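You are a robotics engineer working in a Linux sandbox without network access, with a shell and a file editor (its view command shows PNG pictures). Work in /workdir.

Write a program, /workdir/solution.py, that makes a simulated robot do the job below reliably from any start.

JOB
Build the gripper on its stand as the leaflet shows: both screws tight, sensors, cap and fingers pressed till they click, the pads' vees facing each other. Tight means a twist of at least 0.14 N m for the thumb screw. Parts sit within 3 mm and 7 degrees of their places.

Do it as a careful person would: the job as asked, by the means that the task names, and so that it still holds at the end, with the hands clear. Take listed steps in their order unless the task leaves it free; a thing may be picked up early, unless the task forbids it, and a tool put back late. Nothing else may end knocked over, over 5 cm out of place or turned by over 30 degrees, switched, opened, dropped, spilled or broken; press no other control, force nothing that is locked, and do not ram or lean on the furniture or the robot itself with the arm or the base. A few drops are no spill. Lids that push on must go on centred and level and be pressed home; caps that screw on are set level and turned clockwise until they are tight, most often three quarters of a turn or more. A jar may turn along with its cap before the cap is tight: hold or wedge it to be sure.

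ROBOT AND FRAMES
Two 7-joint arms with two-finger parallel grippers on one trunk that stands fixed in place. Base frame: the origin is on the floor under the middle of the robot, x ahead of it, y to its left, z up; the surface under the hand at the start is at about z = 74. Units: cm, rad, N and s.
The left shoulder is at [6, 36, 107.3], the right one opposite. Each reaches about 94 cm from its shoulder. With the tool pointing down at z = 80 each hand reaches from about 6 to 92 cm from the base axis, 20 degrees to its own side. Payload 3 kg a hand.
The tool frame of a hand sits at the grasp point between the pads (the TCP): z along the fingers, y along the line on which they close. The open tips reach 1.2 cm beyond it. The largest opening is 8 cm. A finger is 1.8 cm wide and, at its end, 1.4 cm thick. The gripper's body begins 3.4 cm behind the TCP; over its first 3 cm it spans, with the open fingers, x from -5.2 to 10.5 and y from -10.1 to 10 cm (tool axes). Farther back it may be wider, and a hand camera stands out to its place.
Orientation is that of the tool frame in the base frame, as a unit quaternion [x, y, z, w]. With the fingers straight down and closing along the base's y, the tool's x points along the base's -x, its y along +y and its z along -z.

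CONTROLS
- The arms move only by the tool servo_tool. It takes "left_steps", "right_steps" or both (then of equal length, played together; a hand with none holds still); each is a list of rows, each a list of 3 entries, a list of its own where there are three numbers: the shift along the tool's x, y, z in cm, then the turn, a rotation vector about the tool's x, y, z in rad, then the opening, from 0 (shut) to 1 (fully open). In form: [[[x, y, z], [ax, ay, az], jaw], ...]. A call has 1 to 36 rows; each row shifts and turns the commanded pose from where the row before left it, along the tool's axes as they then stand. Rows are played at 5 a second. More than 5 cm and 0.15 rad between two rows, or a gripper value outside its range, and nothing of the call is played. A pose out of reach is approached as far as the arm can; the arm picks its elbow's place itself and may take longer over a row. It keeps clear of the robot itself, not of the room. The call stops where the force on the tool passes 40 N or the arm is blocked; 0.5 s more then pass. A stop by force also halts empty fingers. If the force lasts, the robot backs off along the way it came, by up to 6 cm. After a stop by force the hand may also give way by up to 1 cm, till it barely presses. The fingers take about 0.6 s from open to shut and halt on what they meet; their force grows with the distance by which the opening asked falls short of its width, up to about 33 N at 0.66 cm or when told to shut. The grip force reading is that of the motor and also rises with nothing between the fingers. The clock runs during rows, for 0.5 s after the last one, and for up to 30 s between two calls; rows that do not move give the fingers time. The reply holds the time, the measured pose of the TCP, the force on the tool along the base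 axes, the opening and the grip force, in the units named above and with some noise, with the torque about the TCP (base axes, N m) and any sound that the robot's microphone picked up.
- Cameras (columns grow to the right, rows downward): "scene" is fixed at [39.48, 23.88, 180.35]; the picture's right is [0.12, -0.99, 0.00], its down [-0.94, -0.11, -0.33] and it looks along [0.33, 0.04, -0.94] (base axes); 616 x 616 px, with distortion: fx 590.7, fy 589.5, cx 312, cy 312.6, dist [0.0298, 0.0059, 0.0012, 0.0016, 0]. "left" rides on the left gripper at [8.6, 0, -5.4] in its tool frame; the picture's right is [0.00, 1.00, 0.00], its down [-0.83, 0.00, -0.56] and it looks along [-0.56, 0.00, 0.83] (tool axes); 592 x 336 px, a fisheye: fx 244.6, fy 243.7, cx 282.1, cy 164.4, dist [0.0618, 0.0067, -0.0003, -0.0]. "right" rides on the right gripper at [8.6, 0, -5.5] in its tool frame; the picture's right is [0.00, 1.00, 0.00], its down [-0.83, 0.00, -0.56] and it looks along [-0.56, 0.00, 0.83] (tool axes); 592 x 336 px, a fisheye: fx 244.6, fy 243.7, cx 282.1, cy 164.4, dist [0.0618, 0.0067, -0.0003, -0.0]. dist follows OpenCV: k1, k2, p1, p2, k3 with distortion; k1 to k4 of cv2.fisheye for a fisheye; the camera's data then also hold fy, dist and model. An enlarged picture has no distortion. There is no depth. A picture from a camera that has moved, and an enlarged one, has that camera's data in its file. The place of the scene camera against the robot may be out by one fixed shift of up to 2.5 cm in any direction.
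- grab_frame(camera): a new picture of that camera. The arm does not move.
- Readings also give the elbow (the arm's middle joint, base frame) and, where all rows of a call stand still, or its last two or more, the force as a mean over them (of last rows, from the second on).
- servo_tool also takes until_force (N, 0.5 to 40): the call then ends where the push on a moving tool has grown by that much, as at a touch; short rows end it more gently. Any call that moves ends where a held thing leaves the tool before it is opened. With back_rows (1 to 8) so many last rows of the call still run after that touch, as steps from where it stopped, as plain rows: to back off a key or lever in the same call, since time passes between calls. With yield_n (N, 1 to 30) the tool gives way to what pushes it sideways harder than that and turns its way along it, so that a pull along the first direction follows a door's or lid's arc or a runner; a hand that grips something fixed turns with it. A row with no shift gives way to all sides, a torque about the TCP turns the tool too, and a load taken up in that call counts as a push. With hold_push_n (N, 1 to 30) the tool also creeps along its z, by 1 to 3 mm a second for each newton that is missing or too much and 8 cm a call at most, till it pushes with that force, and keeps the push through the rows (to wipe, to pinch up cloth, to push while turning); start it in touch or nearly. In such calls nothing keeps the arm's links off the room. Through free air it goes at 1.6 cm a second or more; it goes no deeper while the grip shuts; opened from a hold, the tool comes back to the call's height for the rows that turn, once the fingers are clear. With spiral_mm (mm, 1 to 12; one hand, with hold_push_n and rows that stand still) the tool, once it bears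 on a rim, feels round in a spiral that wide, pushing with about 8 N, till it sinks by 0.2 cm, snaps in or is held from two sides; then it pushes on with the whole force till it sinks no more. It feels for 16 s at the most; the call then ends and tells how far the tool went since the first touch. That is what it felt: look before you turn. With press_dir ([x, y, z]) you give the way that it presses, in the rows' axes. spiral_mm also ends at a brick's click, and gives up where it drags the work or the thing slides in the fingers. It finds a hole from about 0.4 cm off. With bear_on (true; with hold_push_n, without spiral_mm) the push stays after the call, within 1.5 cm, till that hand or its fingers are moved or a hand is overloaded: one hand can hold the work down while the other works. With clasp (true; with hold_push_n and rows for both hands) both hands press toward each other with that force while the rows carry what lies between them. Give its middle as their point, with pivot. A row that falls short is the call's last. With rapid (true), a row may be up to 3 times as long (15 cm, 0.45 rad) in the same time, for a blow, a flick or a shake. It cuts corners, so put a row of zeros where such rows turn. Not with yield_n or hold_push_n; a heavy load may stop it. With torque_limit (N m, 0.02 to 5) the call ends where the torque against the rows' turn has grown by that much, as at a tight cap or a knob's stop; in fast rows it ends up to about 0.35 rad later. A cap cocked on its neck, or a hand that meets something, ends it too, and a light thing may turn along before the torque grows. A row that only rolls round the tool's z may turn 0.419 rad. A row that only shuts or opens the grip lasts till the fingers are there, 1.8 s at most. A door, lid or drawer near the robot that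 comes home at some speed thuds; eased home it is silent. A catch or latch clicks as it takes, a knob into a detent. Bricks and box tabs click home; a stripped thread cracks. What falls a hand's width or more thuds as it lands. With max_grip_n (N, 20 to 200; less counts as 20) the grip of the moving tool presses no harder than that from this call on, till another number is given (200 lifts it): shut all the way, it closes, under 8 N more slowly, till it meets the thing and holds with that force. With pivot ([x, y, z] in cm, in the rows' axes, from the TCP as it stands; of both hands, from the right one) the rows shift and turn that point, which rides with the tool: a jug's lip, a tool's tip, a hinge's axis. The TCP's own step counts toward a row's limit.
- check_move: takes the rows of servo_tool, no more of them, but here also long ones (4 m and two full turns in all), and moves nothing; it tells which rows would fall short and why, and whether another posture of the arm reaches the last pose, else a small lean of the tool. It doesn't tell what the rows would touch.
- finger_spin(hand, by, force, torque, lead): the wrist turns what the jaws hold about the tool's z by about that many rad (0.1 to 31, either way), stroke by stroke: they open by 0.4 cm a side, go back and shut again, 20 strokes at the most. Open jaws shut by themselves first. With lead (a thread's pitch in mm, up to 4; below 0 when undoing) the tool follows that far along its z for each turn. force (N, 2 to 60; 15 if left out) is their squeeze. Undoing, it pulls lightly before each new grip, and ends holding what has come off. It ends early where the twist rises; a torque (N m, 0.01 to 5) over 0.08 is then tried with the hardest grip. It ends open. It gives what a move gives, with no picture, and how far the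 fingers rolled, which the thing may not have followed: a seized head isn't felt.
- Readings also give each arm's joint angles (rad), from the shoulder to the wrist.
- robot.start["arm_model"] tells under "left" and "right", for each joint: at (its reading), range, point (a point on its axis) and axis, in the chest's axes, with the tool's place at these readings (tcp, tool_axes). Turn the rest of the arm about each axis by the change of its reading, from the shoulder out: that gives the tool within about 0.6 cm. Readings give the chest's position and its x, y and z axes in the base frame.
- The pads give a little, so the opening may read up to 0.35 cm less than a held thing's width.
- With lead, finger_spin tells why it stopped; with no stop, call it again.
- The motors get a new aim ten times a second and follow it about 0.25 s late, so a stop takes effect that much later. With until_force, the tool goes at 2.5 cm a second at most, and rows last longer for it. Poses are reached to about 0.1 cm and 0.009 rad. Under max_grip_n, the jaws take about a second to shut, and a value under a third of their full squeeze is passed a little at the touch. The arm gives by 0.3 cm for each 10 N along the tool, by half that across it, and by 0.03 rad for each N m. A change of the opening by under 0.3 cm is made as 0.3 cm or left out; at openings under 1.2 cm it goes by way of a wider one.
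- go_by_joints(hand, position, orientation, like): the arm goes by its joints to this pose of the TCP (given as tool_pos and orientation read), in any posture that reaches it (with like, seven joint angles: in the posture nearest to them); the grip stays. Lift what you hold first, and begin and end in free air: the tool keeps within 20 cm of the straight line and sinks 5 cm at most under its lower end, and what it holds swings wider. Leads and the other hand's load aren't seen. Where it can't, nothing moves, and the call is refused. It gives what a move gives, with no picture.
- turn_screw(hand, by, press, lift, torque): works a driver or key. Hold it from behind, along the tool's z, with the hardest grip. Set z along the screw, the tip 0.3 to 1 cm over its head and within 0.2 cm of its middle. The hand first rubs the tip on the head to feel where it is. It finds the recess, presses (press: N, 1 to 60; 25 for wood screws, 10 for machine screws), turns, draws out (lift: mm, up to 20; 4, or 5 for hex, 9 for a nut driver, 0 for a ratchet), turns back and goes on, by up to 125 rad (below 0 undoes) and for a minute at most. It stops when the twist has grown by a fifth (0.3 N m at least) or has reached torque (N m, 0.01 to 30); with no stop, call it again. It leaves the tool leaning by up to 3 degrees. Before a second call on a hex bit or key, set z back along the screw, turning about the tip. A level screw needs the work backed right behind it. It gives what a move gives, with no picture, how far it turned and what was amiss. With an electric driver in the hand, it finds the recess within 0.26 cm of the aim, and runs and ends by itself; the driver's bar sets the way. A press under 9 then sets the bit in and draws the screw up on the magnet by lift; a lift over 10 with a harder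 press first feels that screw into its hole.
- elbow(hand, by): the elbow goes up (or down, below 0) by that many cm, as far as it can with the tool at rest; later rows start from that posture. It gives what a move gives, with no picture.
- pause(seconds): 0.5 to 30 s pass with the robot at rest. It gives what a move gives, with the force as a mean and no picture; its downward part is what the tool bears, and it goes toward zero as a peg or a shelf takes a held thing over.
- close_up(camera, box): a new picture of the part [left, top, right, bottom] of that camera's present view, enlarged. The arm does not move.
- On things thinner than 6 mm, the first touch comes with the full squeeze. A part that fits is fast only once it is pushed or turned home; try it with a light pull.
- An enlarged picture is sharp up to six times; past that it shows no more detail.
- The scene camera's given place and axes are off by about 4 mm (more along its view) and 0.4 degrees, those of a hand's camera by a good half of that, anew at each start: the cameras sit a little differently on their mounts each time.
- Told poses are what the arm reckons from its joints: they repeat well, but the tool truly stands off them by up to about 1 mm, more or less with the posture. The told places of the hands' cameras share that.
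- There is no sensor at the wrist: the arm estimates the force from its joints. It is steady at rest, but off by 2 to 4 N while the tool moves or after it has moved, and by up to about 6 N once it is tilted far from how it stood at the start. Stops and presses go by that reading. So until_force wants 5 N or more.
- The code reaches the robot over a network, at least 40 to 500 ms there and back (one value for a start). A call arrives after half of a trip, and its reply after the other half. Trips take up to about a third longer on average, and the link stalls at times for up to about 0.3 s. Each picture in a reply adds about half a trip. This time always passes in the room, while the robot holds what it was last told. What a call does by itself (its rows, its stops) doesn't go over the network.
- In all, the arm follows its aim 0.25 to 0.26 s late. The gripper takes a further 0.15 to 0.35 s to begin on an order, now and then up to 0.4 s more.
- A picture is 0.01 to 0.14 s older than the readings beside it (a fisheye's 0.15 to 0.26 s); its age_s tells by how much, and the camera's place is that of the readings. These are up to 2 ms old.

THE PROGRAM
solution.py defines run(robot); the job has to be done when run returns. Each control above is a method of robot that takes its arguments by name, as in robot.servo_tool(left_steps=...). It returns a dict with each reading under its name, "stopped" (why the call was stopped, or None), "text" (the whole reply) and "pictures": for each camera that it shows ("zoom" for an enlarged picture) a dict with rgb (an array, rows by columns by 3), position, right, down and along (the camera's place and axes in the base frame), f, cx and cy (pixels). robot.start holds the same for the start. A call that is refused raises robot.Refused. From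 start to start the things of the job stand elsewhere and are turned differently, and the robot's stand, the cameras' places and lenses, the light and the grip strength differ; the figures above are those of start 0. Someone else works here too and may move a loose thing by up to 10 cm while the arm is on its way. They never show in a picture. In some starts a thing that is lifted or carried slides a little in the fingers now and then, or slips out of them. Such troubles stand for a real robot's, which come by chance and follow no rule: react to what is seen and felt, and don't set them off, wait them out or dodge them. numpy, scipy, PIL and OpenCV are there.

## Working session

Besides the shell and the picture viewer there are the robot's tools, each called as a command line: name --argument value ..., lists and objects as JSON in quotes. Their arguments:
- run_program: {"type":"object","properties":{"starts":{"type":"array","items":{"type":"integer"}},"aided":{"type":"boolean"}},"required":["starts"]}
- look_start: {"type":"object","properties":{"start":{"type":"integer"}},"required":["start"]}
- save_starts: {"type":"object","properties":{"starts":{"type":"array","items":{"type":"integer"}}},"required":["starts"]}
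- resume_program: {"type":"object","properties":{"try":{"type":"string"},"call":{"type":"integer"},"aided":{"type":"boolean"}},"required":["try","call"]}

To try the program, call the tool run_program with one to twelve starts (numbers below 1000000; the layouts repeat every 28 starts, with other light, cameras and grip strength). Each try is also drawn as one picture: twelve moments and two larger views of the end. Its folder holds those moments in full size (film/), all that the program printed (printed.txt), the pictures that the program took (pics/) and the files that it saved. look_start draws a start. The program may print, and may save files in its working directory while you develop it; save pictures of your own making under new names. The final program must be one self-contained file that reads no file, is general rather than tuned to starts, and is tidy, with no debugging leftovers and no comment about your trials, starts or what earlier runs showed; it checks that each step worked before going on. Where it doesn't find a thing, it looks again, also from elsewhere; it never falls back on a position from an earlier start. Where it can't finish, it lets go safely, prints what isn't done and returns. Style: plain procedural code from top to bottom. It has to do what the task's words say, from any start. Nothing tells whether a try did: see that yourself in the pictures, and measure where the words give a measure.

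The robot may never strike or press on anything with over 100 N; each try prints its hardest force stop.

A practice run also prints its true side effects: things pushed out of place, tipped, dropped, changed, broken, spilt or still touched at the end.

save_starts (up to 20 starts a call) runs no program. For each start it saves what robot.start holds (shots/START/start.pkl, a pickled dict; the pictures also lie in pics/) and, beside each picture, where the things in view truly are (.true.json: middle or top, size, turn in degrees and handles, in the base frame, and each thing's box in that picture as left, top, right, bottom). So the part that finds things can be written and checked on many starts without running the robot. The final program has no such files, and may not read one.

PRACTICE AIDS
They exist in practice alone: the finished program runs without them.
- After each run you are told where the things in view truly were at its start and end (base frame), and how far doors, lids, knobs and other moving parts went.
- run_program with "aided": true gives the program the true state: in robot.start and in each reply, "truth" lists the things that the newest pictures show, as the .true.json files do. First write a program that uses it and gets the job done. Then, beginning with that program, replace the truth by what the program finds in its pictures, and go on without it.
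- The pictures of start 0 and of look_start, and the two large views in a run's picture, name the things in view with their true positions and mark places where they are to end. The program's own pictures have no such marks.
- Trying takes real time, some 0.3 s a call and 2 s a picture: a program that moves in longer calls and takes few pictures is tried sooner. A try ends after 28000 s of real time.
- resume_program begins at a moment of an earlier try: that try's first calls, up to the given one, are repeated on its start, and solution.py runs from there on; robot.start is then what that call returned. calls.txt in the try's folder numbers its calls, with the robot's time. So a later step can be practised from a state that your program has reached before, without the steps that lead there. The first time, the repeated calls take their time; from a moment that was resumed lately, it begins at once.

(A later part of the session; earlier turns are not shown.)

```bash
cd /workdir; cat src/60_plan.py; cat ex_common.py; cat res.py last.sh
```

```text
# ------------------------------------------------------------------ planning a grasp

# Where a part is held to be mounted: x and z of the point, closing line, width there, how far the tips pass the point.
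HOLDS = {"housing": [(0, 3.9, "y", 5.6, 0.9)], "piston": [(0, 3.1, "y", 1.0, 0.5)], "bush": [(0, 0.7, "y", 2.36, 0.35)],
         "wedge": [(0, 1.0, "y", 2.4, 0.35)], "jaw": [(0, 2.8, line, 1.0, 0.6) for line in "yx"],
         "cover": [(x, 0.3, "y", 5.6, 0.2) for x in (0, -2, 2, -4, 4)], "screw": [(0, 3.35, "y", 1.82, 0.6)],
         "cap": [(0, 1.1, "y", 1.6, 0.45)], "sensor": [(0, 3.1, "y", 1.28, 0.55)], "finger": [(0, 3.8, "y", 1.67, 0.7)],
         "pad": [(0.2, 1.0, "y", 2.2, 0.7), (0.22, 1.0, "x", 2.04, 0.7)]}
# Further holds, good for moving it about on the table.
SPARE_HOLDS = {"housing": [(0, 2.4, "z", 4.8, 0.5), (-2.5, 3.9, "y", 5.6, 0.9), (2.5, 3.9, "y", 5.6, 0.9)],
               "piston": [(0, 1.79, "z", 3.58, 0.4)], "bush": [(0, 0.5, "z", 1.0, 0.4)],
               "jaw": [(0, 0.8, "y", 2.46, 0.5)], "screw": [(0, 1.95, "z", 3.9, 0.5), (0, 2.0, "y", 1.32, 0.5)],
               "cap": [(0, 0.79, "z", 1.58, 0.4)], "sensor": [(0, 1.9, "z", 3.8, 0.5), (0, 1.0, "y", 0.8, 0.5)],
               "finger": [(0, 2.95, "z", 5.9, 0.6), (0, 0.9, "y", 1.98, 0.6)], "pad": [(0.1, 0.89, "z", 1.78, 0.5)]}
CLOSING = {"x": turn(Z, 90) @ DOWN, "y": DOWN, "z": turn(X, 90) @ DOWN}
# How far above its seat a part first meets anything, and how far above it the hand lets go.
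ENTRY = {"housing": 0.9, "piston": 3.8, "bush": 2.4, "wedge": 1.4, "jaw": 1.4, "cover": 1.9, "screw": 1.2, "cap": 0.4,
         "sensor": 2.0, "finger": 1.25, "pad": 1.3}
LET_GO = {"bush": 0.75, "wedge": 0.85, "screw": 0.6, "sensor": 0.4, "finger": 0.2}
PITCHES = (0, -7, 7, -14, 14, -20, 22, 33, 44)
HOVER = 4.5


def spins(kind):
    return [turn(Z, 360 * k / REPEATS[kind]) for k in range(REPEATS[kind])]


def pitch_of(pose):
    return np.degrees(np.arctan2(pose[2, 0], -pose[2, 2]))


def lowest(kind, pose):
    return apply(pose, SHAPES[kind]["corners"])[:, 2].min()


def fit_depth(hold, pose, floor):
    """Set the hold as deep as wanted, or as the surface under the part allows; tells whether that is deep enough."""
    pinch = hold["pinch"] @ turn(X, hold["roll"])
    span = hold["width"] / 2 + 1.8
    tips = apply(pose @ pinch, grid([-0.8, 0.8], [-span, span], [0]))[:, 2].min()
    hold["depth"] = min(hold["wanted"], (tips - floor - 0.08) / -(pose @ pinch)[2, 2])
    hold["grasp"] = pinch @ shift(z=hold["depth"] - TIP)
    return hold["depth"] > (0.1 if hold["wanted"] > 0.5 else -0.15)


def possible_holds(kind, pose, places, rolls=(0,)):
    """Holds from above on a part at this pose: (pose spun to suit the hold, hold)."""
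    floor = lowest(kind, pose) + 0.4 * (kind == "cap" and pose[2, 3] > TABLE + 2)
    for aside, height, line, width, wanted in places:
        for spin in spins(kind)[:1 if line == "z" else None]:
            for flip in (0, 180) if line == "z" or REPEATS[kind] == 1 else (0,):
                spun, base = pose @ spin, shift(aside, 0, height) @ CLOSING[line] @ turn(Z, flip)
                if abs((spun @ base)[2, 1]) > (0.13 if REPEATS[kind] > 4 and line != "z" else 0.26):
                    continue
                plumb = -pitch_of(spun @ base)
                for pitch, roll in grid(PITCHES, rolls):
                    angle = round(wrap(pitch + plumb * (abs(plumb) > 15)))
                    hold = {"pinch": base @ turn(Y, angle), "roll": roll, "width": width, "wanted": wanted,
                            "angle": angle, "name": (aside, height, line, flip, angle)}
                    if fit_depth(hold, spun, floor):
                        hold["cost"] = abs(pitch) / 30 + abs(roll) / 5 + abs(aside) / 5 + 2 * (wanted - hold["depth"])
                        hold["cost"] += 1.5 * world["bad holds"].count((kind, *hold["name"][:3]))
                        yield spun, hold


def trouble(hand, poses, width, points, least=0.05):
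    """How awkward it is to pass through the poses (inf: not possible)."""
    ease = min(posture(hand, pose)[2] for pose in poses)
    if ease < 0 or apply(poses[0], hand_shape(round(width, 1))["corners"][48:])[:, 2].min() < TABLE:
        return np.inf
    gap = 3
    for pose in poses:
        gap = min(gap, clearance(hand, pose, width, points, floor=TABLE - 1))
        if gap < least:
            return np.inf
    return 0.5 * max(1 - ease, 0) + 1.5 * max(0.7 - gap, 0)


def near(points, pose, radius=34):
    return points[np.linalg.norm(points - pose[:3, 3], axis=1) < radius]


def approach(hand, tool, width, points):
    """Cost of taking or leaving a part on the table with the tool there, and the opening to do it with."""
    poses = [tool, tool @ shift(z=-1.5), tool @ shift(z=-HOVER), raised(tool, 3)]
    for room, extra in ((1.5, 0), (0.7, 0.6)):
        cost = trouble(hand, poses, width + room, points)
        if cost < np.inf:
            break
    return cost + extra, width + room


def best_placing(hand, kind, hold, seat, points):
    """Cost of putting a held part in its seat, and the seat spun to suit."""
    options = [(np.inf, None)]
    for spun in [seat @ spin for spin in spins(kind)] if -25 < hold["angle"] < 85 else []:
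        tool = raised(spun, LET_GO.get(kind, 0)) @ hold["grasp"]
        poses = [tool, raised(tool, 1), raised(tool, ENTRY[kind] + 2)]
        options.append((abs(hold["angle"]) / 15 + trouble(hand, poses, hold["width"] + 0.8, points), spun))
    return min(options, key=lambda option: option[0])


def plan_mounting(kind, pose, seat, points, placings):
    """The best way for one hand to take a part and put it in its seat, or None; placings keeps what is worked out."""
    best, at_part, at_seat = None, near(points, pose), near(points, seat)
    for spun, hold in sorted(possible_holds(kind, pose, HOLDS[kind]), key=lambda pair: pair[1]["cost"]):
        for hand in HANDS:
            cost = hold["cost"] + 0.2 * (hand != world["busy"])
            if posture(hand, spun @ hold["grasp"])[2] < 0:
                continue
            key = (hand, hold["name"], round(hold["depth"], 1))
            if key not in placings:
                placings[key] = best_placing(hand, kind, hold, seat, at_seat)
            cost += placings[key][0]
            if cost < (best["cost"] - 0.05 if best else np.inf):
                more, opening = approach(hand, spun @ hold["grasp"], hold["width"], at_part)
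                if cost + more < (best["cost"] if best else np.inf):
                    best = {"cost": cost + more, "hand": hand, "hold": hold, "pose": spun, "opening": opening,
                            "goal": placings[key][1]}
    return best


def possible_picks(kind, pose, points):
    """All ways to take a part from where it lies, the best first; the hand leans sideways only if it must."""
    points = near(points, pose)
    for rolls in ((0,), (-6, 6), (-12, 12), (-18, 18)):
        picks = []
        for extra, places in ((0, HOLDS[kind]), (0.7, SPARE_HOLDS.get(kind, []))):
            for spun, hold in possible_holds(kind, pose, places, rolls):
                for hand in HANDS:
                    cost, opening = approach(hand, spun @ hold["grasp"], hold["width"], points)
                    if cost < np.inf:
                        picks.append({"cost": cost + extra + hold["cost"], "hand": hand, "hold": hold, "pose": spun,
                                      "opening": opening})
        if picks:
            break
    return sorted(picks, key=lambda pick: pick["cost"])


def leaving_poses(kind, hold, way):
    """How a held part can be set down to lie this way: (cost, its pose over the origin, its pose in the tool frame).
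    It may be left leaning a little, to tip over by itself."""
    grasp, options = hold["pinch"] @ shift(z=hold["depth"] - TIP), []
    for spun in [lying(kind, way) @ spin for spin in spins(kind)]:
        tool = spun @ grasp
        excess = pitch_of(tool) - np.clip(pitch_of(tool), -20, 44)
        if abs(tool[2, 1]) < 0.2 and abs(excess) < 30:
            pose = tool @ turn(Y, -excess) @ inv(grasp)
            pose = raised(pose, -lowest(kind, pose))
            tips = apply(pose @ grasp, grid([-0.8, 0.8], [0], [TIP]))[:, 2].min()
            options.append((abs(excess) / 8 + lean(tool) / 30, raised(pose, max(0.05 - tips, 0)), grasp))
    return sorted(options, key=lambda option: option[0])[:1]


def free_spots(thing, points, anchor):
    """Places on the table with room for a thing, the roomy ones near the anchor first."""
    stand, front = things_of("stand")[0]["pose"][:3, 3], world["area"][0][0]
    spots = grid(np.arange(front + 5, 80, 2.5), np.arange(-35, 50, 2.5))
    spots = spots[spots[:, 1] > stand[1] - 50]
    room = cKDTree(points[:, :2]).query(spots)[0] - thing["shape"]["radius"]
    tall = points[points[:, 2] > TABLE + 4, :2]
    cost = 0.8 * np.maximum(4.5 - room, 0) + 0.2 * np.maximum(14 - cKDTree(tall).query(spots)[0], 0)
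    cost += np.linalg.norm(spots - anchor[:2], axis=1) / 15
    return [(cost[k], np.r_[spots[k], TABLE]) for k in np.argsort(cost) if room[k] > 1]


def plan_setting_down(thing, picks, way, points, anchor, suits=lambda pose: 0):
    """The best of the picks with a place to set the part down; suits(pose) is the cost of going on from there."""
    kind, best, tried = thing["kind"], None, 0
    options = [(pick["cost"] + cost, pick, pose, grasp) for pick in picks
               for cost, pose, grasp in leaving_poses(kind, pick["hold"], way)]
    options = [sorted([o for o in options if o[1]["hand"] == hand], key=lambda o: o[0])[:4] for hand in HANDS]
    for spot_cost, spot in free_spots(thing, points, anchor) if any(options) else []:
        tried += bool(best)
        if tried > 2:
            break
        around = near(points, frame(spot))
        for place in [frame(spot) @ turn(Z, yaw) for yaw in range(0, 360, 30)]:
            later = None
            for cost, pick, pose, grasp in options[0] + options[1]:
                if best and cost + spot_cost >= best["cost"] or later == np.inf:
                    continue
                cost += spot_cost + approach(pick["hand"], place @ pose @ grasp, pick["hold"]["width"], around)[0]
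                if cost < np.inf and later is None:
                    later = suits(place @ lying(kind, way))
                if cost + (later or 0) < (best["cost"] if best else np.inf):
                    best = dict(pick, cost=cost + later, goal=place @ pose, rest=place @ lying(kind, way))
    return best


def plan_moving(thing, points, seat=None):
    """How to get a part to where it can be mounted from, or else a step nearer to that; None if it can't be taken."""
    kind, placings = thing["kind"], {}
    picks, ways = possible_picks(kind, thing["pose"], obstacles([thing])), LIES.get(kind, [(X, 0)])

    def suits(pose):
        plan = plan_mounting(kind, pose, seat, points, placings)
        return plan["cost"] if plan else np.inf

    plan = seat is not None and plan_setting_down(thing, picks, ways[0], points, middle_of(thing), suits)
    between = (arms["left"]["shoulder"] + arms["right"]["shoulder"]) / 2 + 56 * X
    for way in sorted(ways, key=lambda way: abs(abs(way[1]) - ways[0][1])):
        plan = plan or plan_setting_down(thing, picks, way, points, middle_of(thing) if seat is None else between)
    return plan


import pickle,time,os
np.set_printoptions(precision=2,suppress=True,linewidth=200)
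STD=('t:','left_tool','left_ori','left_ft','left_wr','left_gr','left_joint ','left_elb','right_tool','right_ori','right_ft','right_wr','right_gr','right_joint ','right_elb','chest','left joints','right joints')
def extra(r): return [l.replace('the force on the tool changed by as much as was asked','FORCE').split('; the commanded')[0] for l in r['text'].split('\n') if not l.startswith(STD) and 'mean force' not in l]
def fmt(a):
    if isinstance(a,(float,np.floating)): return '%.2f'%a
    if isinstance(a,tuple): return '('+' '.join(map(fmt,a))+')'
    return str(a)
def dbg(*a): open('log.txt','a').write('%d:%d '%(NCALL[0],NSHOW[0]+1)+' '.join(map(fmt,a)).replace('0.','.').replace('stopped in row','row').replace('it sank and bears again, or is held from two sides','SANK').replace('tool went since the first touch','went').replace('the twist at the wrist rose to the torque asked for','TIGHT')+'\n')
def tru(*names):
    if 'truth' not in world['robot'].start: return
    T=call('grab_frame',camera='scene')['truth']
    dbg('TRUTH',[(t['name'].split()[-1],t['centre'],t.get('yaw'),t.get('tilt')) for t in T if any(n in t['name'] for n in names)])
NSHOW=[0]
def show(view,items,others=()):
    im=np.ascontiguousarray(view['rgb'].clip(0,255).astype(np.uint8))
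    for shape,pose in items:
        idx,o=visible_edges(shape,pose,view['pose'][:3,3],[i for i in items if i[1] is not pose]+list(others)+view['hand'])
        for p,oo in zip(project(view,apply(pose,shape['edges'][idx,:3])),o):
            if abs(p).max()<5000: cv2.circle(im,(int(p[0]*16),int(p[1]*16)),14,(0,255,255) if oo else (255,0,255),-1,cv2.LINE_AA,4)
    NSHOW[0]+=1; cv2.imwrite('v%03d.jpg'%NSHOW[0],im[...,::-1])
def dump(tag):
    T=world['things']
    pickle.dump({'things':[(t['kind'],t['pose'],t['loose'],t.get('built')) for t in T],'area':world.get('area'),'arms':{h:{k:a[k] for k in('aim','opening','mount','table','lens') if k in a} for h,a in arms.items()}},open('state_%03d_%s.pkl'%(NCALL[0],tag),'wb'))
def load(path):
    S=pickle.load(open(path,'rb'))
    for k,p,l,b in S['things']: add_thing(k,p,l)['built']=b
    world['area']=S['area']
    for h in arms: arms[h].update(S['arms'][h])
NCALL=[0]; _call=call
def call(name,**a):
    NCALL[0]+=1
    return _call(name,**a)
def resume(robot,path):
    world['robot']=robot; keep_readings(robot.start)
    for h,a in arms.items(): a['shoulder']=np.array([6,36*SIDE[h],107.3])
    load(path); NCALL[0]=int(os.path.basename(path)[6:9])
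import sys,glob,re,os
# summary of runs: setbacks per start
for d in sorted(glob.glob('/workdir/runs/%s_*'%sys.argv[1]),key=lambda d:int(d.split('start')[1])):
    L=open(d+'/log.txt').read().split('\n') if os.path.exists(d+'/log.txt') else []
    last=''; out=[]
    for l in L:
        if '>>' in l: last=l.split('>> ')[1].split(' (')[0]
        if '!!' in l: out.append('%s<%s> %s'%(l.split()[0],last,l.split('SETBACK ')[1][:70]))
    print(os.path.basename(d),'spirals',sum(' spiral' in l for l in L),'|',open(d+'/printed.txt').read().strip().split('\n')[-1][:100])
    for o in out[:int(sys.argv[2]) if len(sys.argv)>2 else 6]: print('    ',o)
#!/bin/bash
# last.sh [dir-pattern] [first] [count] [cols] [size]
d=$(ls -d /workdir/runs/*${1}* | tail -1); echo $d
python3 - "$d" ${2:-0} ${3:-20} ${4:-5} ${5:-330} <<'P'
import sys,glob
from PIL import Image,ImageDraw
d,first,n,cols,s=sys.argv[1],*map(int,sys.argv[2:])
F=sorted(glob.glob(d+'/v*.jpg')); F=F[first:][:n]
if F:
    W=Image.new('RGB',(s*cols,s*((len(F)+cols-1)//cols)))
    for i,f in enumerate(F):
        im=Image.open(f).resize((s,s),Image.LANCZOS); ImageDraw.Draw(im).text((3,3),f[-7:-4],fill=(255,255,0)); W.paste(im,(s*(i%cols),s*(i//cols)))
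    W.save('/workdir/pics/m0.png')
P
```

```bash
cd /workdir; cat src/70_work.py
```

```text
# ------------------------------------------------------------------ taking a part and putting it in

IN_HAND = (0.2, 0.03, 0.1, 0.01, 0.08, 0.01)
BODY_PLAY = (0.2, 0.2, 0.02, 0.002, 0.002, 0.02)
PART_PLAY = (0.15, 0.15, 0.005, 0.002, 0.002, 0.02)


def others_than(*things):
    return placed([other for other in world["things"] if not any(other is thing for thing in things)])


def look_at(hand, thing):
    """Refit a loose thing from where the hand is; tells whether it is still (about) where it was."""
    kind, others, middle = thing["kind"], others_than(thing), middle_of(thing)
    view = picture_of(hand, middle, thing["shape"]["radius"] + 2)
    finds = [settle(kind, [view], thing["pose"], others)]
    if finds[0][0] < 0.6 or kind == "jaw":
        offsets = grid(np.arange(-2, 2, 0.1), np.arange(-2, 2, 0.1), [0])
        for about_turn in (0, 180):
            guesses = [about(middle, turn(Z, about_turn + yaw)) @ thing["pose"] for yaw in range(-24, 25, 6)]
            scores = np.array([slide_search(view, edge_flow(view, 4), thing["shape"], pose, offsets) for pose in guesses])
            k, n = np.unravel_index(np.argmax(scores), scores.shape)
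            score, pose = settle(kind, [view], frame(offsets[n]) @ guesses[k], others)
            finds.append((score - 0.03, pose))
    score, pose = max(finds, key=lambda find: find[0])
    dbg("look", kind, tuple(f[0] for f in finds), apply(pose, thing["shape"]["middle"]) - middle)  #dbg
    show(view, [(thing["shape"], pose)])  #dbg
    if score < 0.8 * SURE.get(kind, 0.5):
        world["mirages"].append((kind, middle))
        forget(thing)
        raise Setback("the %s is not where it was" % kind)
    swing = np.degrees(np.linalg.norm(rotvec(inv(thing["pose"]) @ pose)))
    thing["pose"] = pose
    return np.linalg.norm(middle_of(thing) - middle) < 0.5 and swing < 7


def held_pose(hand):
    return arms[hand]["pose"] @ arms[hand]["in_hand"]


def tool_at(hand, pose):
    """Where the tool is when what it holds is at this pose."""
    return pose @ inv(arms[hand]["in_hand"])


def lag(hand):
    """The shift that makes up for how the hand stands off its aim."""
    return frame(arms[hand]["aim"][:3, 3] - arms[hand]["pose"][:3, 3])


def take(thing, plan):
    """Grasp a part as planned and lift it; False if it lies otherwise than the plan had it."""
    hand, hold = plan["hand"], plan["hold"]
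    arm = arms[hand]
    take_turn(hand)
    thing["pose"] = plan["pose"]
    travel(hand, thing["pose"] @ hold["grasp"] @ shift(z=-HOVER), plan["opening"])
    if not look_at(hand, thing):
        return False
    tool = thing["pose"] @ hold["grasp"]
    move(hand, [lag(hand) @ tool @ shift(z=-2.5)], rest=1)
    reply = move(hand, [lag(hand) @ tool], step=1, rest=1, until_force=8)
    dbg("at part", apply(inv(tool), arm["pose"][:3, 3]), bool(reply["stopped"]))  #dbg
    if np.linalg.norm(arm["pose"][:3, 3] - tool[:3, 3]) < 0.4:
        grip(hand, 0)
    dbg("width", arm["width"], hold["width"])  #dbg
    if not -0.4 < arm["width"] - hold["width"] < 0.2:
        world["bad holds"].append((thing["kind"], *hold["name"][:3]))
        raise Setback("the fingers did not get hold of the %s" % thing["kind"])
    pinch = inv(arm["pose"]) @ thing["pose"] @ hold["pinch"]
    squared = frame(pinch[:3, 3] * [1, 0, 1]) @ turn(Y, np.degrees(rotvec(pinch)[1]))
    arm.update(held=thing, in_hand=squared @ inv(hold["pinch"]), hold=hold, held_width=arm["width"])
    move(hand, [raised(arm["aim"], 2)], step=1)
    return True


def fit_in_hand(hand, view):
    """Refit the held part in the fingers, in which it may have slid or swivelled."""
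    arm = arms[hand]
    thing, tool, before = arm["held"], arm["pose"], held_pose(hand)
    shape, hiding = thing["shape"], others_than(thing)
    offsets = grid(np.arange(-1, 1.01, 0.1), [0], np.arange(-1, 1.01, 0.1)) @ tool[:3, :3].T
    guesses = [about(apply(tool, 0.7 * Z), turn(tool[:3, 1], swivel)) @ before for swivel in range(-48, 49, 8)]
    flow = edge_flow(view, 4) * uncovered(view, [], 1)[..., None]
    scores = np.array([slide_search(view, flow, shape, guess, offsets) for guess in guesses])
    k, n = np.unravel_index(np.argmax(scores), scores.shape)
    fits = [fit_pose([view], shape, guess, IN_HAND, (16, 10, 6, 4, 3), hiding, tool[:3, :3])
            for guess in (before, frame(offsets[n]) @ guesses[k])]
    supports = [edge_support(view, shape, fit, view["hand"])[0] for fit in fits]
    pose = fits[int(supports[1] > supports[0] + 0.1)]
    # A small change of distance from the camera is less sure than where the part was taken.
    middle = apply(before, shape["middle"])
    slid, ray = apply(pose, shape["middle"]) - middle, unit(middle - view["pose"][:3, 3])
    dbg("in hand", slid @ tool[:3, :3], "ray", slid @ ray, np.degrees(rotvec(inv(tool) @ pose @ inv(arm["in_hand"])))[1], tuple(supports))  #dbg
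    if abs(slid @ ray) < 0.35 and np.linalg.norm(np.cross(slid, ray)) < 0.15 and shape["radius"] < 3:
        pose = frame(-(slid @ ray) * ray) @ pose
    arm["in_hand"] = inv(tool) @ pose
    return max(supports)


def refit(view, thing, spread, hiding):
    """The pose of a thing in the picture (as it was, if too little of it shows), and how well that is borne out."""
    seen = fit_pose([view], thing["shape"], thing["pose"], spread, (12, 8, 5, 3, 3), hiding)
    support, length = edge_support(view, thing["shape"], seen, view["hand"] + hiding)
    dbg("refit", thing["kind"], seen[:3, 3] - thing["pose"][:3, 3], np.degrees(rotvec(inv(thing["pose"]) @ seen))[2], support, length)  #dbg
    return (seen, support) if support > 0.35 and length > 15 else (thing["pose"], 0)


def align(view, host, load=()):
    """Lay the gripper, as far as it is built, on the picture, and then the part of it that is worked on."""
    built = [thing for thing in world["things"] if thing.get("built")]
    body = (things_of("cover") + things_of("housing") + things_of("stand"))
    body = next(thing for thing in body if not thing["loose"])
    change = refit(view, body, BODY_PLAY, others_than(body, *load) + placed(load))[0] @ inv(body["pose"])
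    for thing in built or [body]:
        thing["pose"] = change @ thing["pose"]
    if host is not body:
        host["pose"] = refit(view, host, PART_PLAY, others_than(host, *load) + placed(load))[0]


def sight(hand, host):
    """From one picture, refit the held part in the fingers and the thing that it goes into."""
    thing = arms[hand]["held"]
    view = picture_of(hand, held_pose(hand)[:3, 3] - Z, 7.5 if lean(arms[hand]["pose"]) > 45 else
                      max(thing["shape"]["radius"] + 2, 5))
    fit_in_hand(hand, view)
    thing["pose"] = held_pose(hand)
    align(view, host, [thing])
    show(view, [(thing["shape"], held_pose(hand)), (host["shape"], host["pose"])], others_than(host, thing))  #dbg


def let_go(hand, pose, room):
    """Open the fingers; the part is then taken to be at this pose."""
    arm = arms[hand]
    arm["held"]["pose"], arm["held"] = pose, None
    grip(hand, arm["width"] + room, rest=2)


def set_down(hand, plan):
    """Put the held part on the table as planned."""
    arm = arms[hand]
    travel(hand, tool_at(hand, raised(plan["goal"], 1.5)))
    move(hand, [tool_at(hand, raised(plan["goal"], -0.05))], step=0.4, rest=1, until_force=6)
    let_go(hand, plan["rest"], 1.4)
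    move(hand, [arm["aim"] @ shift(z=-HOVER)], step=2)


def put_in(hand, host, seat, centre):
    """Lower the held part into its seat (given in the frame of its host) and let go.
    Where the host has play, centre() gives the point to bring the two to before that."""
    arm = arms[hand]
    thing = arm["held"]
    kind = thing["kind"]
    entry, drop = ENTRY[kind], LET_GO.get(kind, 0)
    deep = drop + (0.15 if kind in ("bush", "wedge", "cap") else 0.35)

    def aim(height):
        return tool_at(hand, raised(host["pose"] @ seat, height))

    def offset():
        return held_pose(hand)[:3, 3] - (host["pose"] @ seat)[:3, 3]

    travel(hand, aim(entry + 1.2))
    for miss in (0, 0.15, -0.15):
        world["sounds"] = []
        sight(hand, host)
        way = [aim(height) for height in (drop + 0.2, entry + 0.4)]
        if trouble(hand, way, arm["width"], near(obstacles([thing]), way[0]), -0.1) == np.inf:
            raise Setback("the %s sits too badly in the fingers" % kind)
        aside = frame(miss * unit((arm["pose"][:3, 0] - arm["pose"][:3, 2]) * [1, 1, 0]))
        move(hand, [aside @ lag(hand) @ aim(entry + 0.4)], rest=1)
        dbg("entry", offset())  #dbg
        bottom = aside @ lag(hand) @ aim(drop - 0.2 * (lean(arm["aim"]) < 45))
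        reply = move(hand, [bottom], step=0.4, rest=1, until_force=7)
        dbg("down", offset(), arm["force"], extra(reply))  #dbg
        home = offset()[2] < deep and kind != "cap"
        if not home and (kind != "bush" or offset()[2] < 1.5):
            reply = move(hand, [arm["aim"]], rest=3, hold_push_n=22 if kind == "cap" else 8, spiral_mm=4,
                         press_dir=(-arm["aim"][2, :3]).tolist())
            dbg("spiral", offset(), arm["force"], extra(reply))  #dbg
            home = offset()[2] < deep + 0.25 * (kind == "screw" and "sank" in (reply["stopped"] or "")) or clicked()
        if home:
            break
        move(hand, [raised(arm["aim"], entry + 1.2 - offset()[2]), aim(entry + 1.2)], step=0.5, rest=1)
    else:
        raise Setback("the %s does not go in" % kind)
    if centre:
        way = (centre() - held_pose(hand)[:3, 3]) * [1, 1, 0]
        if np.linalg.norm(way) > 0.12:
            move(hand, [frame(way + 0.05 * Z) @ arm["pose"]], step=0.2, rest=2)
        dbg("centred", way, held_pose(hand)[:3, 3] - centre(), arm["force"])  #dbg
        host["pose"] = frame((centre() - (host["pose"] @ seat)[:3, 3]) * [1, 1, 0]) @ host["pose"]
    let_go(hand, host["pose"] @ seat, 0.9)
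    thing.update(loose=False, built=True)
    move(hand, [raised(arm["aim"], entry + 2)], step=1.5)
    tru(kind)  #dbg


def confirm(hand, thing, rise=0.0):
    """See from where the hand is, or else from right above, that a part sits in its seat (or up to rise above it)."""
    for again in (False, True):
        if again:
            look_down(hand, middle_of(thing), 24, [(135, 15), (90, 15), (45, 15), (0, 15)])
        view = picture_of(hand, middle_of(thing), 6)
        align(view, thing)
        standing = dict(thing, pose=raised(thing["pose"], rise))
        pose, support = refit(view, standing, (0.15, 0.15, 0.03, 0.03, 0.03, 0.03), others_than(thing))
        show(view, [(thing["shape"], pose)], others_than(thing))  #dbg
        if support > 0.35 and np.linalg.norm(apply(pose - standing["pose"], thing["shape"]["middle"])) < 0.4:
            return
    forget(thing)
    raise Setback("the %s is not in its seat" % thing["kind"])


def clicked():
    return any("snap" in sound or "click" in sound for sound in world["sounds"])


def reach_over(point, width, things=()):
    """The hand and pose that best bring the TCP to a point, with the fingers (nearly) straight down."""
    points, options = near(obstacles(things), frame(point)), []
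    for tilt in (0, 2, 4, 6, 9):
        for hand in HANDS:
            outward = unit((point - arms[hand]["shoulder"]) * [1, 1, 0])
            for yaw in range(0, 360, 15):
                pose = about(point, turn(np.cross(outward, Z), tilt)) @ tool_pose(point, yaw)
                cost = trouble(hand, [pose, raised(pose, 2)], width, points) + abs(posture(hand, pose)[1] + 45) / 200
                options.append((cost + 0.2 * (hand != world["busy"]) + tilt / 2, hand, pose))
        if min(option[0] for option in options) < np.inf:
            return min(options, key=lambda option: option[0])[1:]
    raise Setback("no hand can reach there")


def press(thing):
    """Push a part home with the closed fingertips, till it clicks."""
    top = apply(thing["pose"], Z * thing["shape"]["size"][2])
    hand, pose = reach_over(top + TIP * Z, 0, [thing])
    take_turn(hand)
    travel(hand, raised(pose, 2.5), 0)
    confirm(hand, thing, 0.1)
    pose = frame(apply(thing["pose"], Z * thing["shape"]["size"][2]) - top) @ pose
    travel(hand, raised(pose, 2.5), 0)
    for depth, force in ((1.2, 28), (2.2, 36)):
        reply = move(hand, [lag(hand) @ raised(pose, -depth)], step=0.3, until_force=force)
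        dbg("press", arms[hand]["pose"][:3, 3] - pose[:3, 3], arms[hand]["force"], extra(reply))  #dbg
        move(hand, [raised(pose, 2.5)], rest=1)
        if clicked():
            return
    raise Setback("the %s does not click" % thing["kind"])


def tighten(thing):
    """Turn a thumb screw in until it is tight."""
    hand, pose = reach_over(apply(thing["pose"], 4.8 * Z), 2.8, [thing])
    arm = arms[hand]
    take_turn(hand)
    travel(hand, raised(pose, 3), 3.2)
    confirm(hand, thing, 0.7)
    pose = frame(apply(thing["pose"], 4.8 * Z), pose[:3, :3])
    travel(hand, raised(pose, 3), 3.2)
    move(hand, [lag(hand) @ pose], step=0.5, until_force=7)
    for _ in range(4):
        reply = call("finger_spin", hand=hand, by=20, force=30, torque=0.22, lead=1.25)
        dbg("spin", arm["pose"][:3, 3] - pose[:3, 3], extra(reply))  #dbg
        if reply["stopped"]:
            break
    arm["aim"], arm["opening"] = arm["pose"], arm["width"]
    move(hand, [raised(arm["aim"], 3)])
    tru("screw")  #dbg
    if "torque" not in (reply["stopped"] or ""):
        raise Setback("the screw does not get tight")
```

```bash
cd /workdir; cat src/80_main.py
```

```text
# ------------------------------------------------------------------ looking round


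def look_down(hand, point, distance, postures):
    """A picture of the table round a point, in the first of the postures (yaw, pitch) that can be reached."""
    take_turn(hand)
    for yaw, pitch in postures:
        pose = viewpoint(hand, np.r_[point[:2], TABLE], distance, -SIDE[hand] * yaw, pitch)
        if posture(hand, pose)[2] > 0 and clearance(hand, pose, 8, obstacles()) > 2:
            travel(hand, pose, 8)
            return [picture(hand, (170, 0, 395, 225))]
    return []


def survey():
    """Pictures of the whole table from high above, each time from somewhat elsewhere."""
    x, distance, yaw, pitch = [(70, 42, 135, 22), (74, 34, 60, 8), (66, 34, 160, 10), (76, 34, 10, 12)][world["surveys"] % 4]
    world["surveys"] += 1
    views = []
    for hand in sorted(HANDS, key=lambda hand: hand != world["busy"]):
        for y in (12, 30, 48) if hand == "left" else (-6, -24, -42):
            views += look_down(hand, np.array([x, y]), distance, [(yaw, pitch), (135, 22), (90, 22)])
    return views


def review(views):
    """Refit the loose things that the pictures should show, and forget those that are gone."""
    for thing in [thing for thing in world["things"] if thing["loose"]]:
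        middle = middle_of(thing)
        showing = [view for view in views_of(views, middle, 25) if not any(
            hidden(*other, view["pose"][:3, 3], middle[None])[0] for other in view["hand"] + others_than(thing))]
        if showing:
            score, thing["pose"] = settle(thing["kind"], showing, thing["pose"], others_than(thing))
            if score < 0.8 * SURE.get(thing["kind"], 0.45):
                dbg("gone", thing["kind"], score)  #dbg
                forget(thing)


def missing():
    return [kind for kind, count in COUNTS.items() if kind in HOLDS and len(things_of(kind)) < count]


def look_round(point):
    """After a surprise: look over the table round a point and, if a part is missing then, all over it."""
    hand = min(HANDS, key=lambda hand: np.linalg.norm(arms[hand]["shoulder"] - point) - 10 * (hand == world["busy"]))
    views = look_down(hand, point, 32, [(135, 22), (90, 22), (45, 22), (0, 10)])
    views += look_down(hand, point, 28, [(45, 5), (0, 5), (90, 5)])
    review(views)
    find_missing(views, (point[:2] - 16, point[:2] + 16), 9)
    for view in views:  #dbg
        show(view, placed(world["things"]))  #dbg
    if missing():
        views = survey()
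        review(views)
        find_missing(views, world["area"], 9)
    dbg("missing", missing())  #dbg


# ------------------------------------------------------------------ the job


def shift_part(thing, plan):
    dbg(">> moving the", thing["kind"], plan["hand"], plan["hold"]["name"], plan["rest"][:2, 3])  #dbg
    if take(thing, plan):
        set_down(plan["hand"], plan)


def put_away(hand):
    """Set down what the hand holds at a free place."""
    arm = arms[hand]
    thing = arm["held"]
    thing["pose"] = held_pose(hand)
    pick = {"cost": 0, "hand": hand, "hold": arm["hold"]}
    for way in LIES.get(thing["kind"], [(X, 0)]):
        plan = plan_setting_down(thing, [pick], way, obstacles([thing]), middle_of(thing))
        if plan:
            return set_down(hand, plan)
    raise Setback("no place for the %s" % thing["kind"])


def recover():
    """Get the hand free after a setback, and see how things lie now."""
    hand = world["busy"]
    arm = arms[hand]
    spot = arm["pose"][:3, 3]
    if arm["held"] and arm["width"] < arm["held_width"] / 2:
        forget(arm["held"])
        arm["held"] = None
    if arm["held"]:
        put_away(hand)
    else:
        grip(hand, arm["width"] + 1)
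        move(hand, [raised(arm["aim"], 3)], step=1.5)
    look_round(spot)


def persist(step, *arguments):
    """Repeat a step until it gives a result, recovering from what goes wrong."""
    upset = False
    for _ in range(12):
        try:
            if upset:
                recover()
            upset = False
            result = step(*arguments)
            if result:
                return result
        except Setback as setback:
            print("Setback:", setback)
            dbg("!! SETBACK", str(setback), arms[world["busy"]]["pose"][:3, 3])  #dbg
            upset = True
    raise Setback("too many setbacks")


def cheapest(plans):
    return min(plans, key=lambda pair: pair[0]["cost"] if pair[0] else np.inf)


def move_aside(parts, extra, seat=None):
    """Move one of the parts to a better place or, if none can be taken, a thing that is in the way."""
    plan, thing = cheapest([(plan_moving(part, np.vstack([obstacles([part]), extra]), seat), part) for part in parts])
    for part in parts:
        neighbours = [other for other in world["things"] if other["loose"] and other is not part]
        for other in sorted(neighbours, key=lambda other: np.linalg.norm(middle_of(other) - middle_of(part)))[:4]:
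            if not plan and possible_picks(part["kind"], part["pose"], obstacles([part, other])):
                plan, thing = plan_moving(other, np.vstack([obstacles([other]), extra])), other
    if not plan:
        raise Setback("the %s cannot be taken" % parts[0]["kind"])
    shift_part(thing, plan)


def clear_stand():
    """Move a part that the growing gripper would shut in; tells whether there is none."""
    outline = make_shape([box("grey", 11, 5.6, 3, 11), box("grey", 8, 2.2, 11, 15)])
    gripper = apply(things_of("stand")[0]["pose"], outline["skin"])
    loose = [thing for thing in world["things"] if thing["loose"]]
    points = np.vstack([gripper, obstacles(loose)])
    for thing in loose:
        if thing["kind"] != "housing" and np.linalg.norm(middle_of(thing) - gripper.mean(0)) < 20:
            if not possible_picks(thing["kind"], thing["pose"], points):
                return move_aside([thing], gripper)
    return True


def fit_part(kind, host, seat, centre):
    """Mount a part of this kind if one lies ready (gives it), or else move one so that it does."""
    parts = [thing for thing in things_of(kind) if thing["loose"]]
    if not parts:
        raise Setback("no %s is to be seen" % kind)
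    goal = host["pose"] @ seat
    plan, thing = cheapest([(plan_mounting(kind, part["pose"], goal, obstacles([part]), {}), part) for part in parts])
    if not plan:
        return move_aside(parts, np.zeros((0, 3)), goal)
    dbg(">>", kind, plan["hand"], plan["hold"]["name"])  #dbg
    if take(thing, plan):
        put_in(plan["hand"], host, inv(host["pose"]) @ plan["goal"], centre)
        thing["pose"] = host["pose"] @ seat
        if kind == "screw":
            tighten(thing)
        elif kind in ("cap", "sensor", "finger") and not clicked():
            press(thing)
        else:
            confirm(plan["hand"], thing)
        return thing


def mount(kind, host, seat, centre=None):
    thing = persist(fit_part, kind, host, seat, centre)
    dump(kind)  #dbg
    return thing


def begin(robot):
    """Take the first readings and find everything on the table."""
    world["robot"] = robot
    keep_readings(robot.start)
    chest = frame(robot.start["chest position"], np.array(robot.start["chest axes"]).T)
    for hand, arm in arms.items():
        arm.update(aim=arm["pose"], opening=arm["width"], mount=np.eye(4), lens=robot.start["pictures"][hand],
                   shoulder=apply(chest, robot.start["arm_model"][hand]["point"][0]))
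    wide_views = []
    for hand, arm in arms.items():
        take_turn(hand)
        travel(hand, tool_pose([58, SIDE[hand] * 18, TABLE + 38], 0, -8), 8)
        calibrate(hand)
        wide_views.append(picture(hand, (114, 0, 450, 336)))
    views = survey()
    for hand, arm in arms.items():
        own = [view for view in views if view["camera"] == hand]
        arm["table"] = np.median([table_colour(view) for view in own], 0)
        for view in own:
            view["table"] = arm["table"]
    front = find_front_edge(views)
    while not discover("stand", views, ((front + 1, -55), (94, 66)), 1):
        if world["surveys"] > 3:
            raise Setback("the stand is not to be seen")
        views = survey()
    stand = things_of("stand")[0]["pose"]
    add_thing("leaflet", find_leaflet(wide_views, stand), False)
    world["area"] = np.array([front + 0.5, stand[1, 3] - 58]), stand[:2, 3] + [21, 58]
    find_missing(views, world["area"])
    dbg("missing", missing())  #dbg
    if missing():
        find_missing(survey(), world["area"], 9)
    dump("survey")  #dbg


def build():
    """The steps of the leaflet, in their order."""
    persist(clear_stand)
    housing = mount("housing", things_of("stand")[0], shift(z=3))
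    piston = mount("piston", housing, shift(z=1.0))
    mount("bush", piston, shift(z=1.4))
    mount("wedge", piston, shift(z=2.4))
    ends = [turn(Z, 0), turn(Z, 180)]
    jaws = [mount("jaw", housing, end @ shift(-2.85, 0, 3.4)) for end in ends]
    cover = mount("cover", housing, shift(z=4.8))
    for end in ends:
        mount("screw", cover, end @ shift(-4.2, -2.05, -0.7))
    mount("cap", cover, shift(z=0.1))
    for end in ends:
        mount("sensor", cover, end @ shift(-4.2, 2.05, -1.52))
    places = [lambda end=end: apply(cover["pose"] @ end, [-2.83, 0, 0]) for end in ends]
    fingers = [mount("finger", jaw, shift(z=2.05), place) for jaw, place in zip(jaws, places)]
    for finger, place in zip(fingers, places):
        mount("pad", finger, shift(z=4.6), place)


def run(robot):
    try:
        begin(robot)
        build()
        print("The gripper is built.")
    except Setback as setback:
        print("Not finished:", setback)
    for hand in HANDS:
        park(hand)
```

```bash
cd /workdir; python3 res.py 021 8; ls runs | tail -8; ls runs/021_start0 | head -30; grep -n "screw" runs/021_start0/log.txt | head -5; sed -n '/>> screw/,$p' runs/021_start0/log.txt | head -70
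```

```text
021_start0 spirals 4 | Not finished: too many setbacks
     60:8<bush left> the bush is not where it was [71.62 36.92 8.  ]
     177:31<screw right> no free way for the right hand [73.37 2.7  88.64]
     179:31<screw right> no free way for the right hand [73.39 2.68 91.62]
     181:31<screw right> no free way for the right hand [73.47 2.58 94.55]
     183:31<screw right> no free way for the right hand [73.42 2.64 97.57]
     185:31<screw right> no free way for the right hand [ 73.41  2.65 10.57]
     214:36<screw left> no screw is to be seen [73.99 2.74 88.64]
     220:38<screw left> no screw is to be seen [73.8  2.93 94.49]
021_start1 spirals 2 | <run_path>.Setback: no free way for the right hand
     150:27<screw left> the screw is not in its seat [76.42  8.31 9.3 ]
     170:31<screw right> no free way for the right hand [78.39 1.85 88.33]
     172:31<moving the screw left> no free way for the right hand [78.47 1.78 91.35]
     174:31<moving the screw left> no free way for the right hand [78.42 1.75 94.29]
     176:31<moving the screw left> no free way for the right hand [78.4  1.79 97.33]
     178:31<moving the screw left> no free way for the right hand [ 78.46  1.73 10.32]
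     180:31<moving the screw left> no free way for the right hand [ 78.5   1.83 103.33]
     182:31<moving the screw left> no free way for the right hand [ 78.46  1.81 106.39]
021_start2 spirals 0 | Not finished: too many setbacks
     29:1<> the screw cannot be taken [ 65.98  44.06 107.78]
     35:3<> the screw cannot be taken [65.76 44.23 94.57]
     41:5<> the screw cannot be taken [65.54 44.4  94.59]
     47:7<> the screw cannot be taken [65.42 44.52 94.59]
     53:9<> the screw cannot be taken [65.27 44.6  94.52]
     59:11<> the screw cannot be taken [65.15 44.72 94.43]
     65:13<> the screw cannot be taken [65.09 44.8  94.48]
     71:15<> the screw cannot be taken [65.04 44.92 94.49]
021_start3 spirals 3 | Not finished: too many setbacks
     120:20<cover left> the cover slipped out of the fingers [72.02 14.   86.33]
     121:20<cover left> the cover slipped out of the fingers [72.72 3.   76.79]
     173:29<screw right> the screw does not get tight [73.85  5.8  88.43]
     210:36<screw left> the screw is not in its seat [71.61  3.18 9.3 ]
     229:38<screw left> the screw cannot be taken [ 73.59 -42.53 10.2 ]
     235:40<screw left> the screw cannot be taken [ 73.32 -42.6   94.4 ]
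     241:42<screw left> the screw cannot be taken [ 73.06 -42.59  94.41]
     247:44<screw left> the screw cannot be taken [ 72.85 -42.64  94.38]
020_start0
020_start1
020_start2
020_start3
021_start0
021_start1
021_start2
021_start3
calls.txt
film
film.png
log.txt
pics
printed.txt
solution.py
state_029_survey.pkl
state_043_housing.pkl
state_058_piston.pkl
state_087_bush.pkl
state_112_wedge.pkl
state_125_jaw.pkl
state_150_jaw.pkl
state_163_cover.pkl
state_214_screw.pkl
v001.jpg
v002.jpg
v003.jpg
v004.jpg
v005.jpg
v006.jpg
v007.jpg
v008.jpg
v009.jpg
v010.jpg
v011.jpg
v012.jpg
v013.jpg
v014.jpg
104:163:29 >> screw right (0 3.35 y 0 60)
105:166:29 look screw (.61) [ .01 -.11 -.04]
118:192:33 >> screw left (0 3.35 y 0 80)
119:194:33 look screw (.56 .53 .08) [ .08  .05 -.01]
128:209:35 refit screw [ .04 -.02  .  ] .00 .10 59.19
163:29 >> screw right (0 3.35 y 0 60)
166:29 look screw (.61) [ .01 -.11 -.04]
168:30 at part [ .01 -.02  .01] False
169:30 width 1.66 1.82
173:30 in hand [-.07 -.    .03] ray .08 -1.87 (.62 .61)
173:30 refit cover [-.08 -.11 -.  ] .34 .92 79.50
174:31 entry [ .   -.04  1.59]
175:31 down [-.02  .03  .59] [ .5 -1.5  .4] []
177:31 !! SETBACK no free way for the right hand [73.37 2.7  88.64]
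179:31 !! SETBACK no free way for the right hand [73.39 2.68 91.62]
181:31 !! SETBACK no free way for the right hand [73.47 2.58 94.55]
183:31 !! SETBACK no free way for the right hand [73.42 2.64 97.57]
185:31 !! SETBACK no free way for the right hand [ 73.41  2.65 10.57]
192:33 missing []
192:33 >> screw left (0 3.35 y 0 80)
194:33 look screw (.56 .53 .08) [ .08  .05 -.01]
196:34 at part [-.07  .04  .04] False
197:34 width 1.66 1.82
202:34 in hand [ 1.11 -.01  1.43] ray -.18 22.54 (.23 .35)
202:34 refit cover [ .01  .   -.01] -.02 .81 143.76
203:35 entry [.75 .93 2.61]
204:35 down [.73 .84 2.6 ] [ 1.1 -1.3  2.8] ['stops so far: 1, the hardest at 43 N', 'row 3 (left hand): FORCE']
205:35 spiral [-.06 -.41  .05] [-1.7 -1.4  3.8] ['the left went: [-.86, -1.33, -2.58]', 'stops so far: 1, the hardest at 43 N', 'row 4 (left hand): SANK']
209:35 refit cover [ .11  .09 -.01] .38 .89 118.58
209:35 refit screw [ .04 -.02  .  ] .00 .10 59.19
209:35 refit screw [-.   -.06 -.01] -.01 .59 73.40
212:36 spin [-.1  -.07 -.2 ] ['stops so far: 1, the hardest at 43 N', 'fingers rolled: 18.5', 'strokes: 7']
213:36 spin [-.1  -.08 -.33] ['stops so far: 1, the hardest at 43 N', 'fingers rolled: 13.98', 'strokes: 7', 'stopped: TIGHT']
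214:36 !! SETBACK no screw is to be seen [73.99 2.74 88.64]
220:38 missing []
220:38 !! SETBACK no screw is to be seen [73.8  2.93 94.49]
226:40 missing []
226:40 !! SETBACK no screw is to be seen [73.6  21.19 94.52]
232:42 missing []
232:42 !! SETBACK no screw is to be seen [73.46 21.44 94.49]
238:44 missing []
238:44 !! SETBACK no screw is to be seen [73.29 21.69 94.42]
244:46 missing []
244:46 !! SETBACK no screw is to be seen [73.15 21.86 94.43]
250:48 missing []
250:48 !! SETBACK no screw is to be seen [72.98 22.06 94.43]
256:50 missing []
256:50 !! SETBACK no screw is to be seen [72.8  22.24 94.35]
262:52 missing []
262:52 !! SETBACK no screw is to be seen [72.65 22.37 94.36]
268:54 missing []
268:54 !! SETBACK no screw is to be seen [72.55 22.52 94.32]
274:56 missing []
274:56 !! SETBACK no screw is to be seen [72.48 22.66 94.31]
280:58 missing []
280:58 !! SETBACK no screw is to be seen [72.45 22.79 94.31]
```

```bash
cd /workdir; sed -n '170,190p' runs/021_start0/calls.txt | cut -c1-250; cat pl.py | head -60; cat runs/021_start1/printed.txt | tail -5
```

```text
170 387.2 s servo_tool
171 395.3 s servo_tool
172 397.7 s servo_tool
173 398.0 s close_up
174 399.5 s servo_tool
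175 401.2 s servo_tool
176 402.8 s servo_tool
177 404.2 s servo_tool
178 405.6 s servo_tool
179 406.8 s servo_tool
180 408.2 s servo_tool
181 409.4 s servo_tool
182 410.9 s servo_tool
183 412.1 s servo_tool
184 413.6 s servo_tool
185 414.8 s servo_tool
186 416.1 s servo_tool
187 417.3 s servo_tool
188 425.2 s servo_tool
189 430.8 s servo_tool
190 431.1 s close_up
from off import *
def seats(S):
    H=S@shift(z=3)
    if H[1,0]>0: H=H@turn(Z,180)
    L=[('housing',H),('piston',H@shift(z=1)),('bush',H@shift(z=2.4)),('wedge',H@shift(z=3.4))]
    J=[H@turn(Z,a)@shift(-2.85,0,3.4) for a in(0,180)]
    L+=[('jaw',j) for j in J]+[('cover',H@shift(z=4.8))]+[('screw',H@shift(s*4.2,s*2.05,4.1)) for s in(-1,1)]+[('cap',H@shift(z=4.9))]
    return L+[('sensor',H@shift(s*4.2,-s*2.05,3.28)) for s in(-1,1)]+[('finger',j@shift(z=2.05)) for j in J]+[('pad',j@shift(z=6.65)) for j in J]
def setup(n):
    world['things']=[]
    for k,P in pickle.load(open('runs/014_start%d/things.pkl'%n,'rb')): add_thing(k,P,k in HOLDS)
    S=things_of('stand')[0]['pose']; world['area']=((S[0,3]-19,-55),(94,66)); return S
if __name__=='__main__':
  for n in map(int,sys.argv[1:]):
    t0=time.time(); S=setup(n); line='%d %s'%(n,S[:2,3].round())
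    ghost=np.vstack([apply(p,SHAPES[k]['skin']) for k,p in seats(S)])
    fixed=np.vstack([ghost,obstacles([t for t in world['things'] if t['loose']])])
    for t in world['things']:
        if t['loose'] and t['kind']!='housing' and not possible_picks(t['kind'],t['pose'],fixed):
            p=plan_moving(t,np.vstack([ghost,obstacles([t])])); line+=' PRE %s %s'%(t['kind'],'%.1f'%p['cost'] if p else 'NONE')
            if p: t['pose']=p['rest']
    for kind,seat in seats(S):
        C=[t for t in things_of(kind) if t['loose']]
        if not C: continue
        for k in range(3):
            R=[(plan_mounting(kind,t['pose'],seat,obstacles([t]),{}),t) for t in C]
            p,t=min(R,key=lambda r:r[0]['cost'] if r[0] else 99)
            if p: line+=' %s:%s%d/%.1f'%(kind[:3],p['hand'][0],p['hold']['angle'],p['cost']) if k or p['cost']>7 else ''; break
            t1=time.time(); R=[(plan_moving(t,obstacles([t]),seat),t) for t in C[:1]]
            p,t=min(R,key=lambda r:r[0]['cost'] if r[0] else 99)
            line+=' %s:MOVE(%s %.0fs)'%(kind[:3].upper(),'%s%s %.1f'%(p['hand'][0],p['hold']['name'][1],p['cost']) if p else 'NONE',time.time()-t1)
            if not p: break
            t['pose']=p['rest']
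        t['pose']=seat; t['loose']=False
    print(line,'%.0fs'%(time.time()-t0))
    reply = move(hand, find_path(hand, goal, width), opening, 2.0 if arm["held"] else 4.0, rest=1)
                       ~~~~~~~~~^^^^^^^^^^^^^^^^^^^
  File "solution.py", line 571, in find_path
    raise Setback("no free way for the %s hand" % hand)
<run_path>.Setback: no free way for the right hand
```

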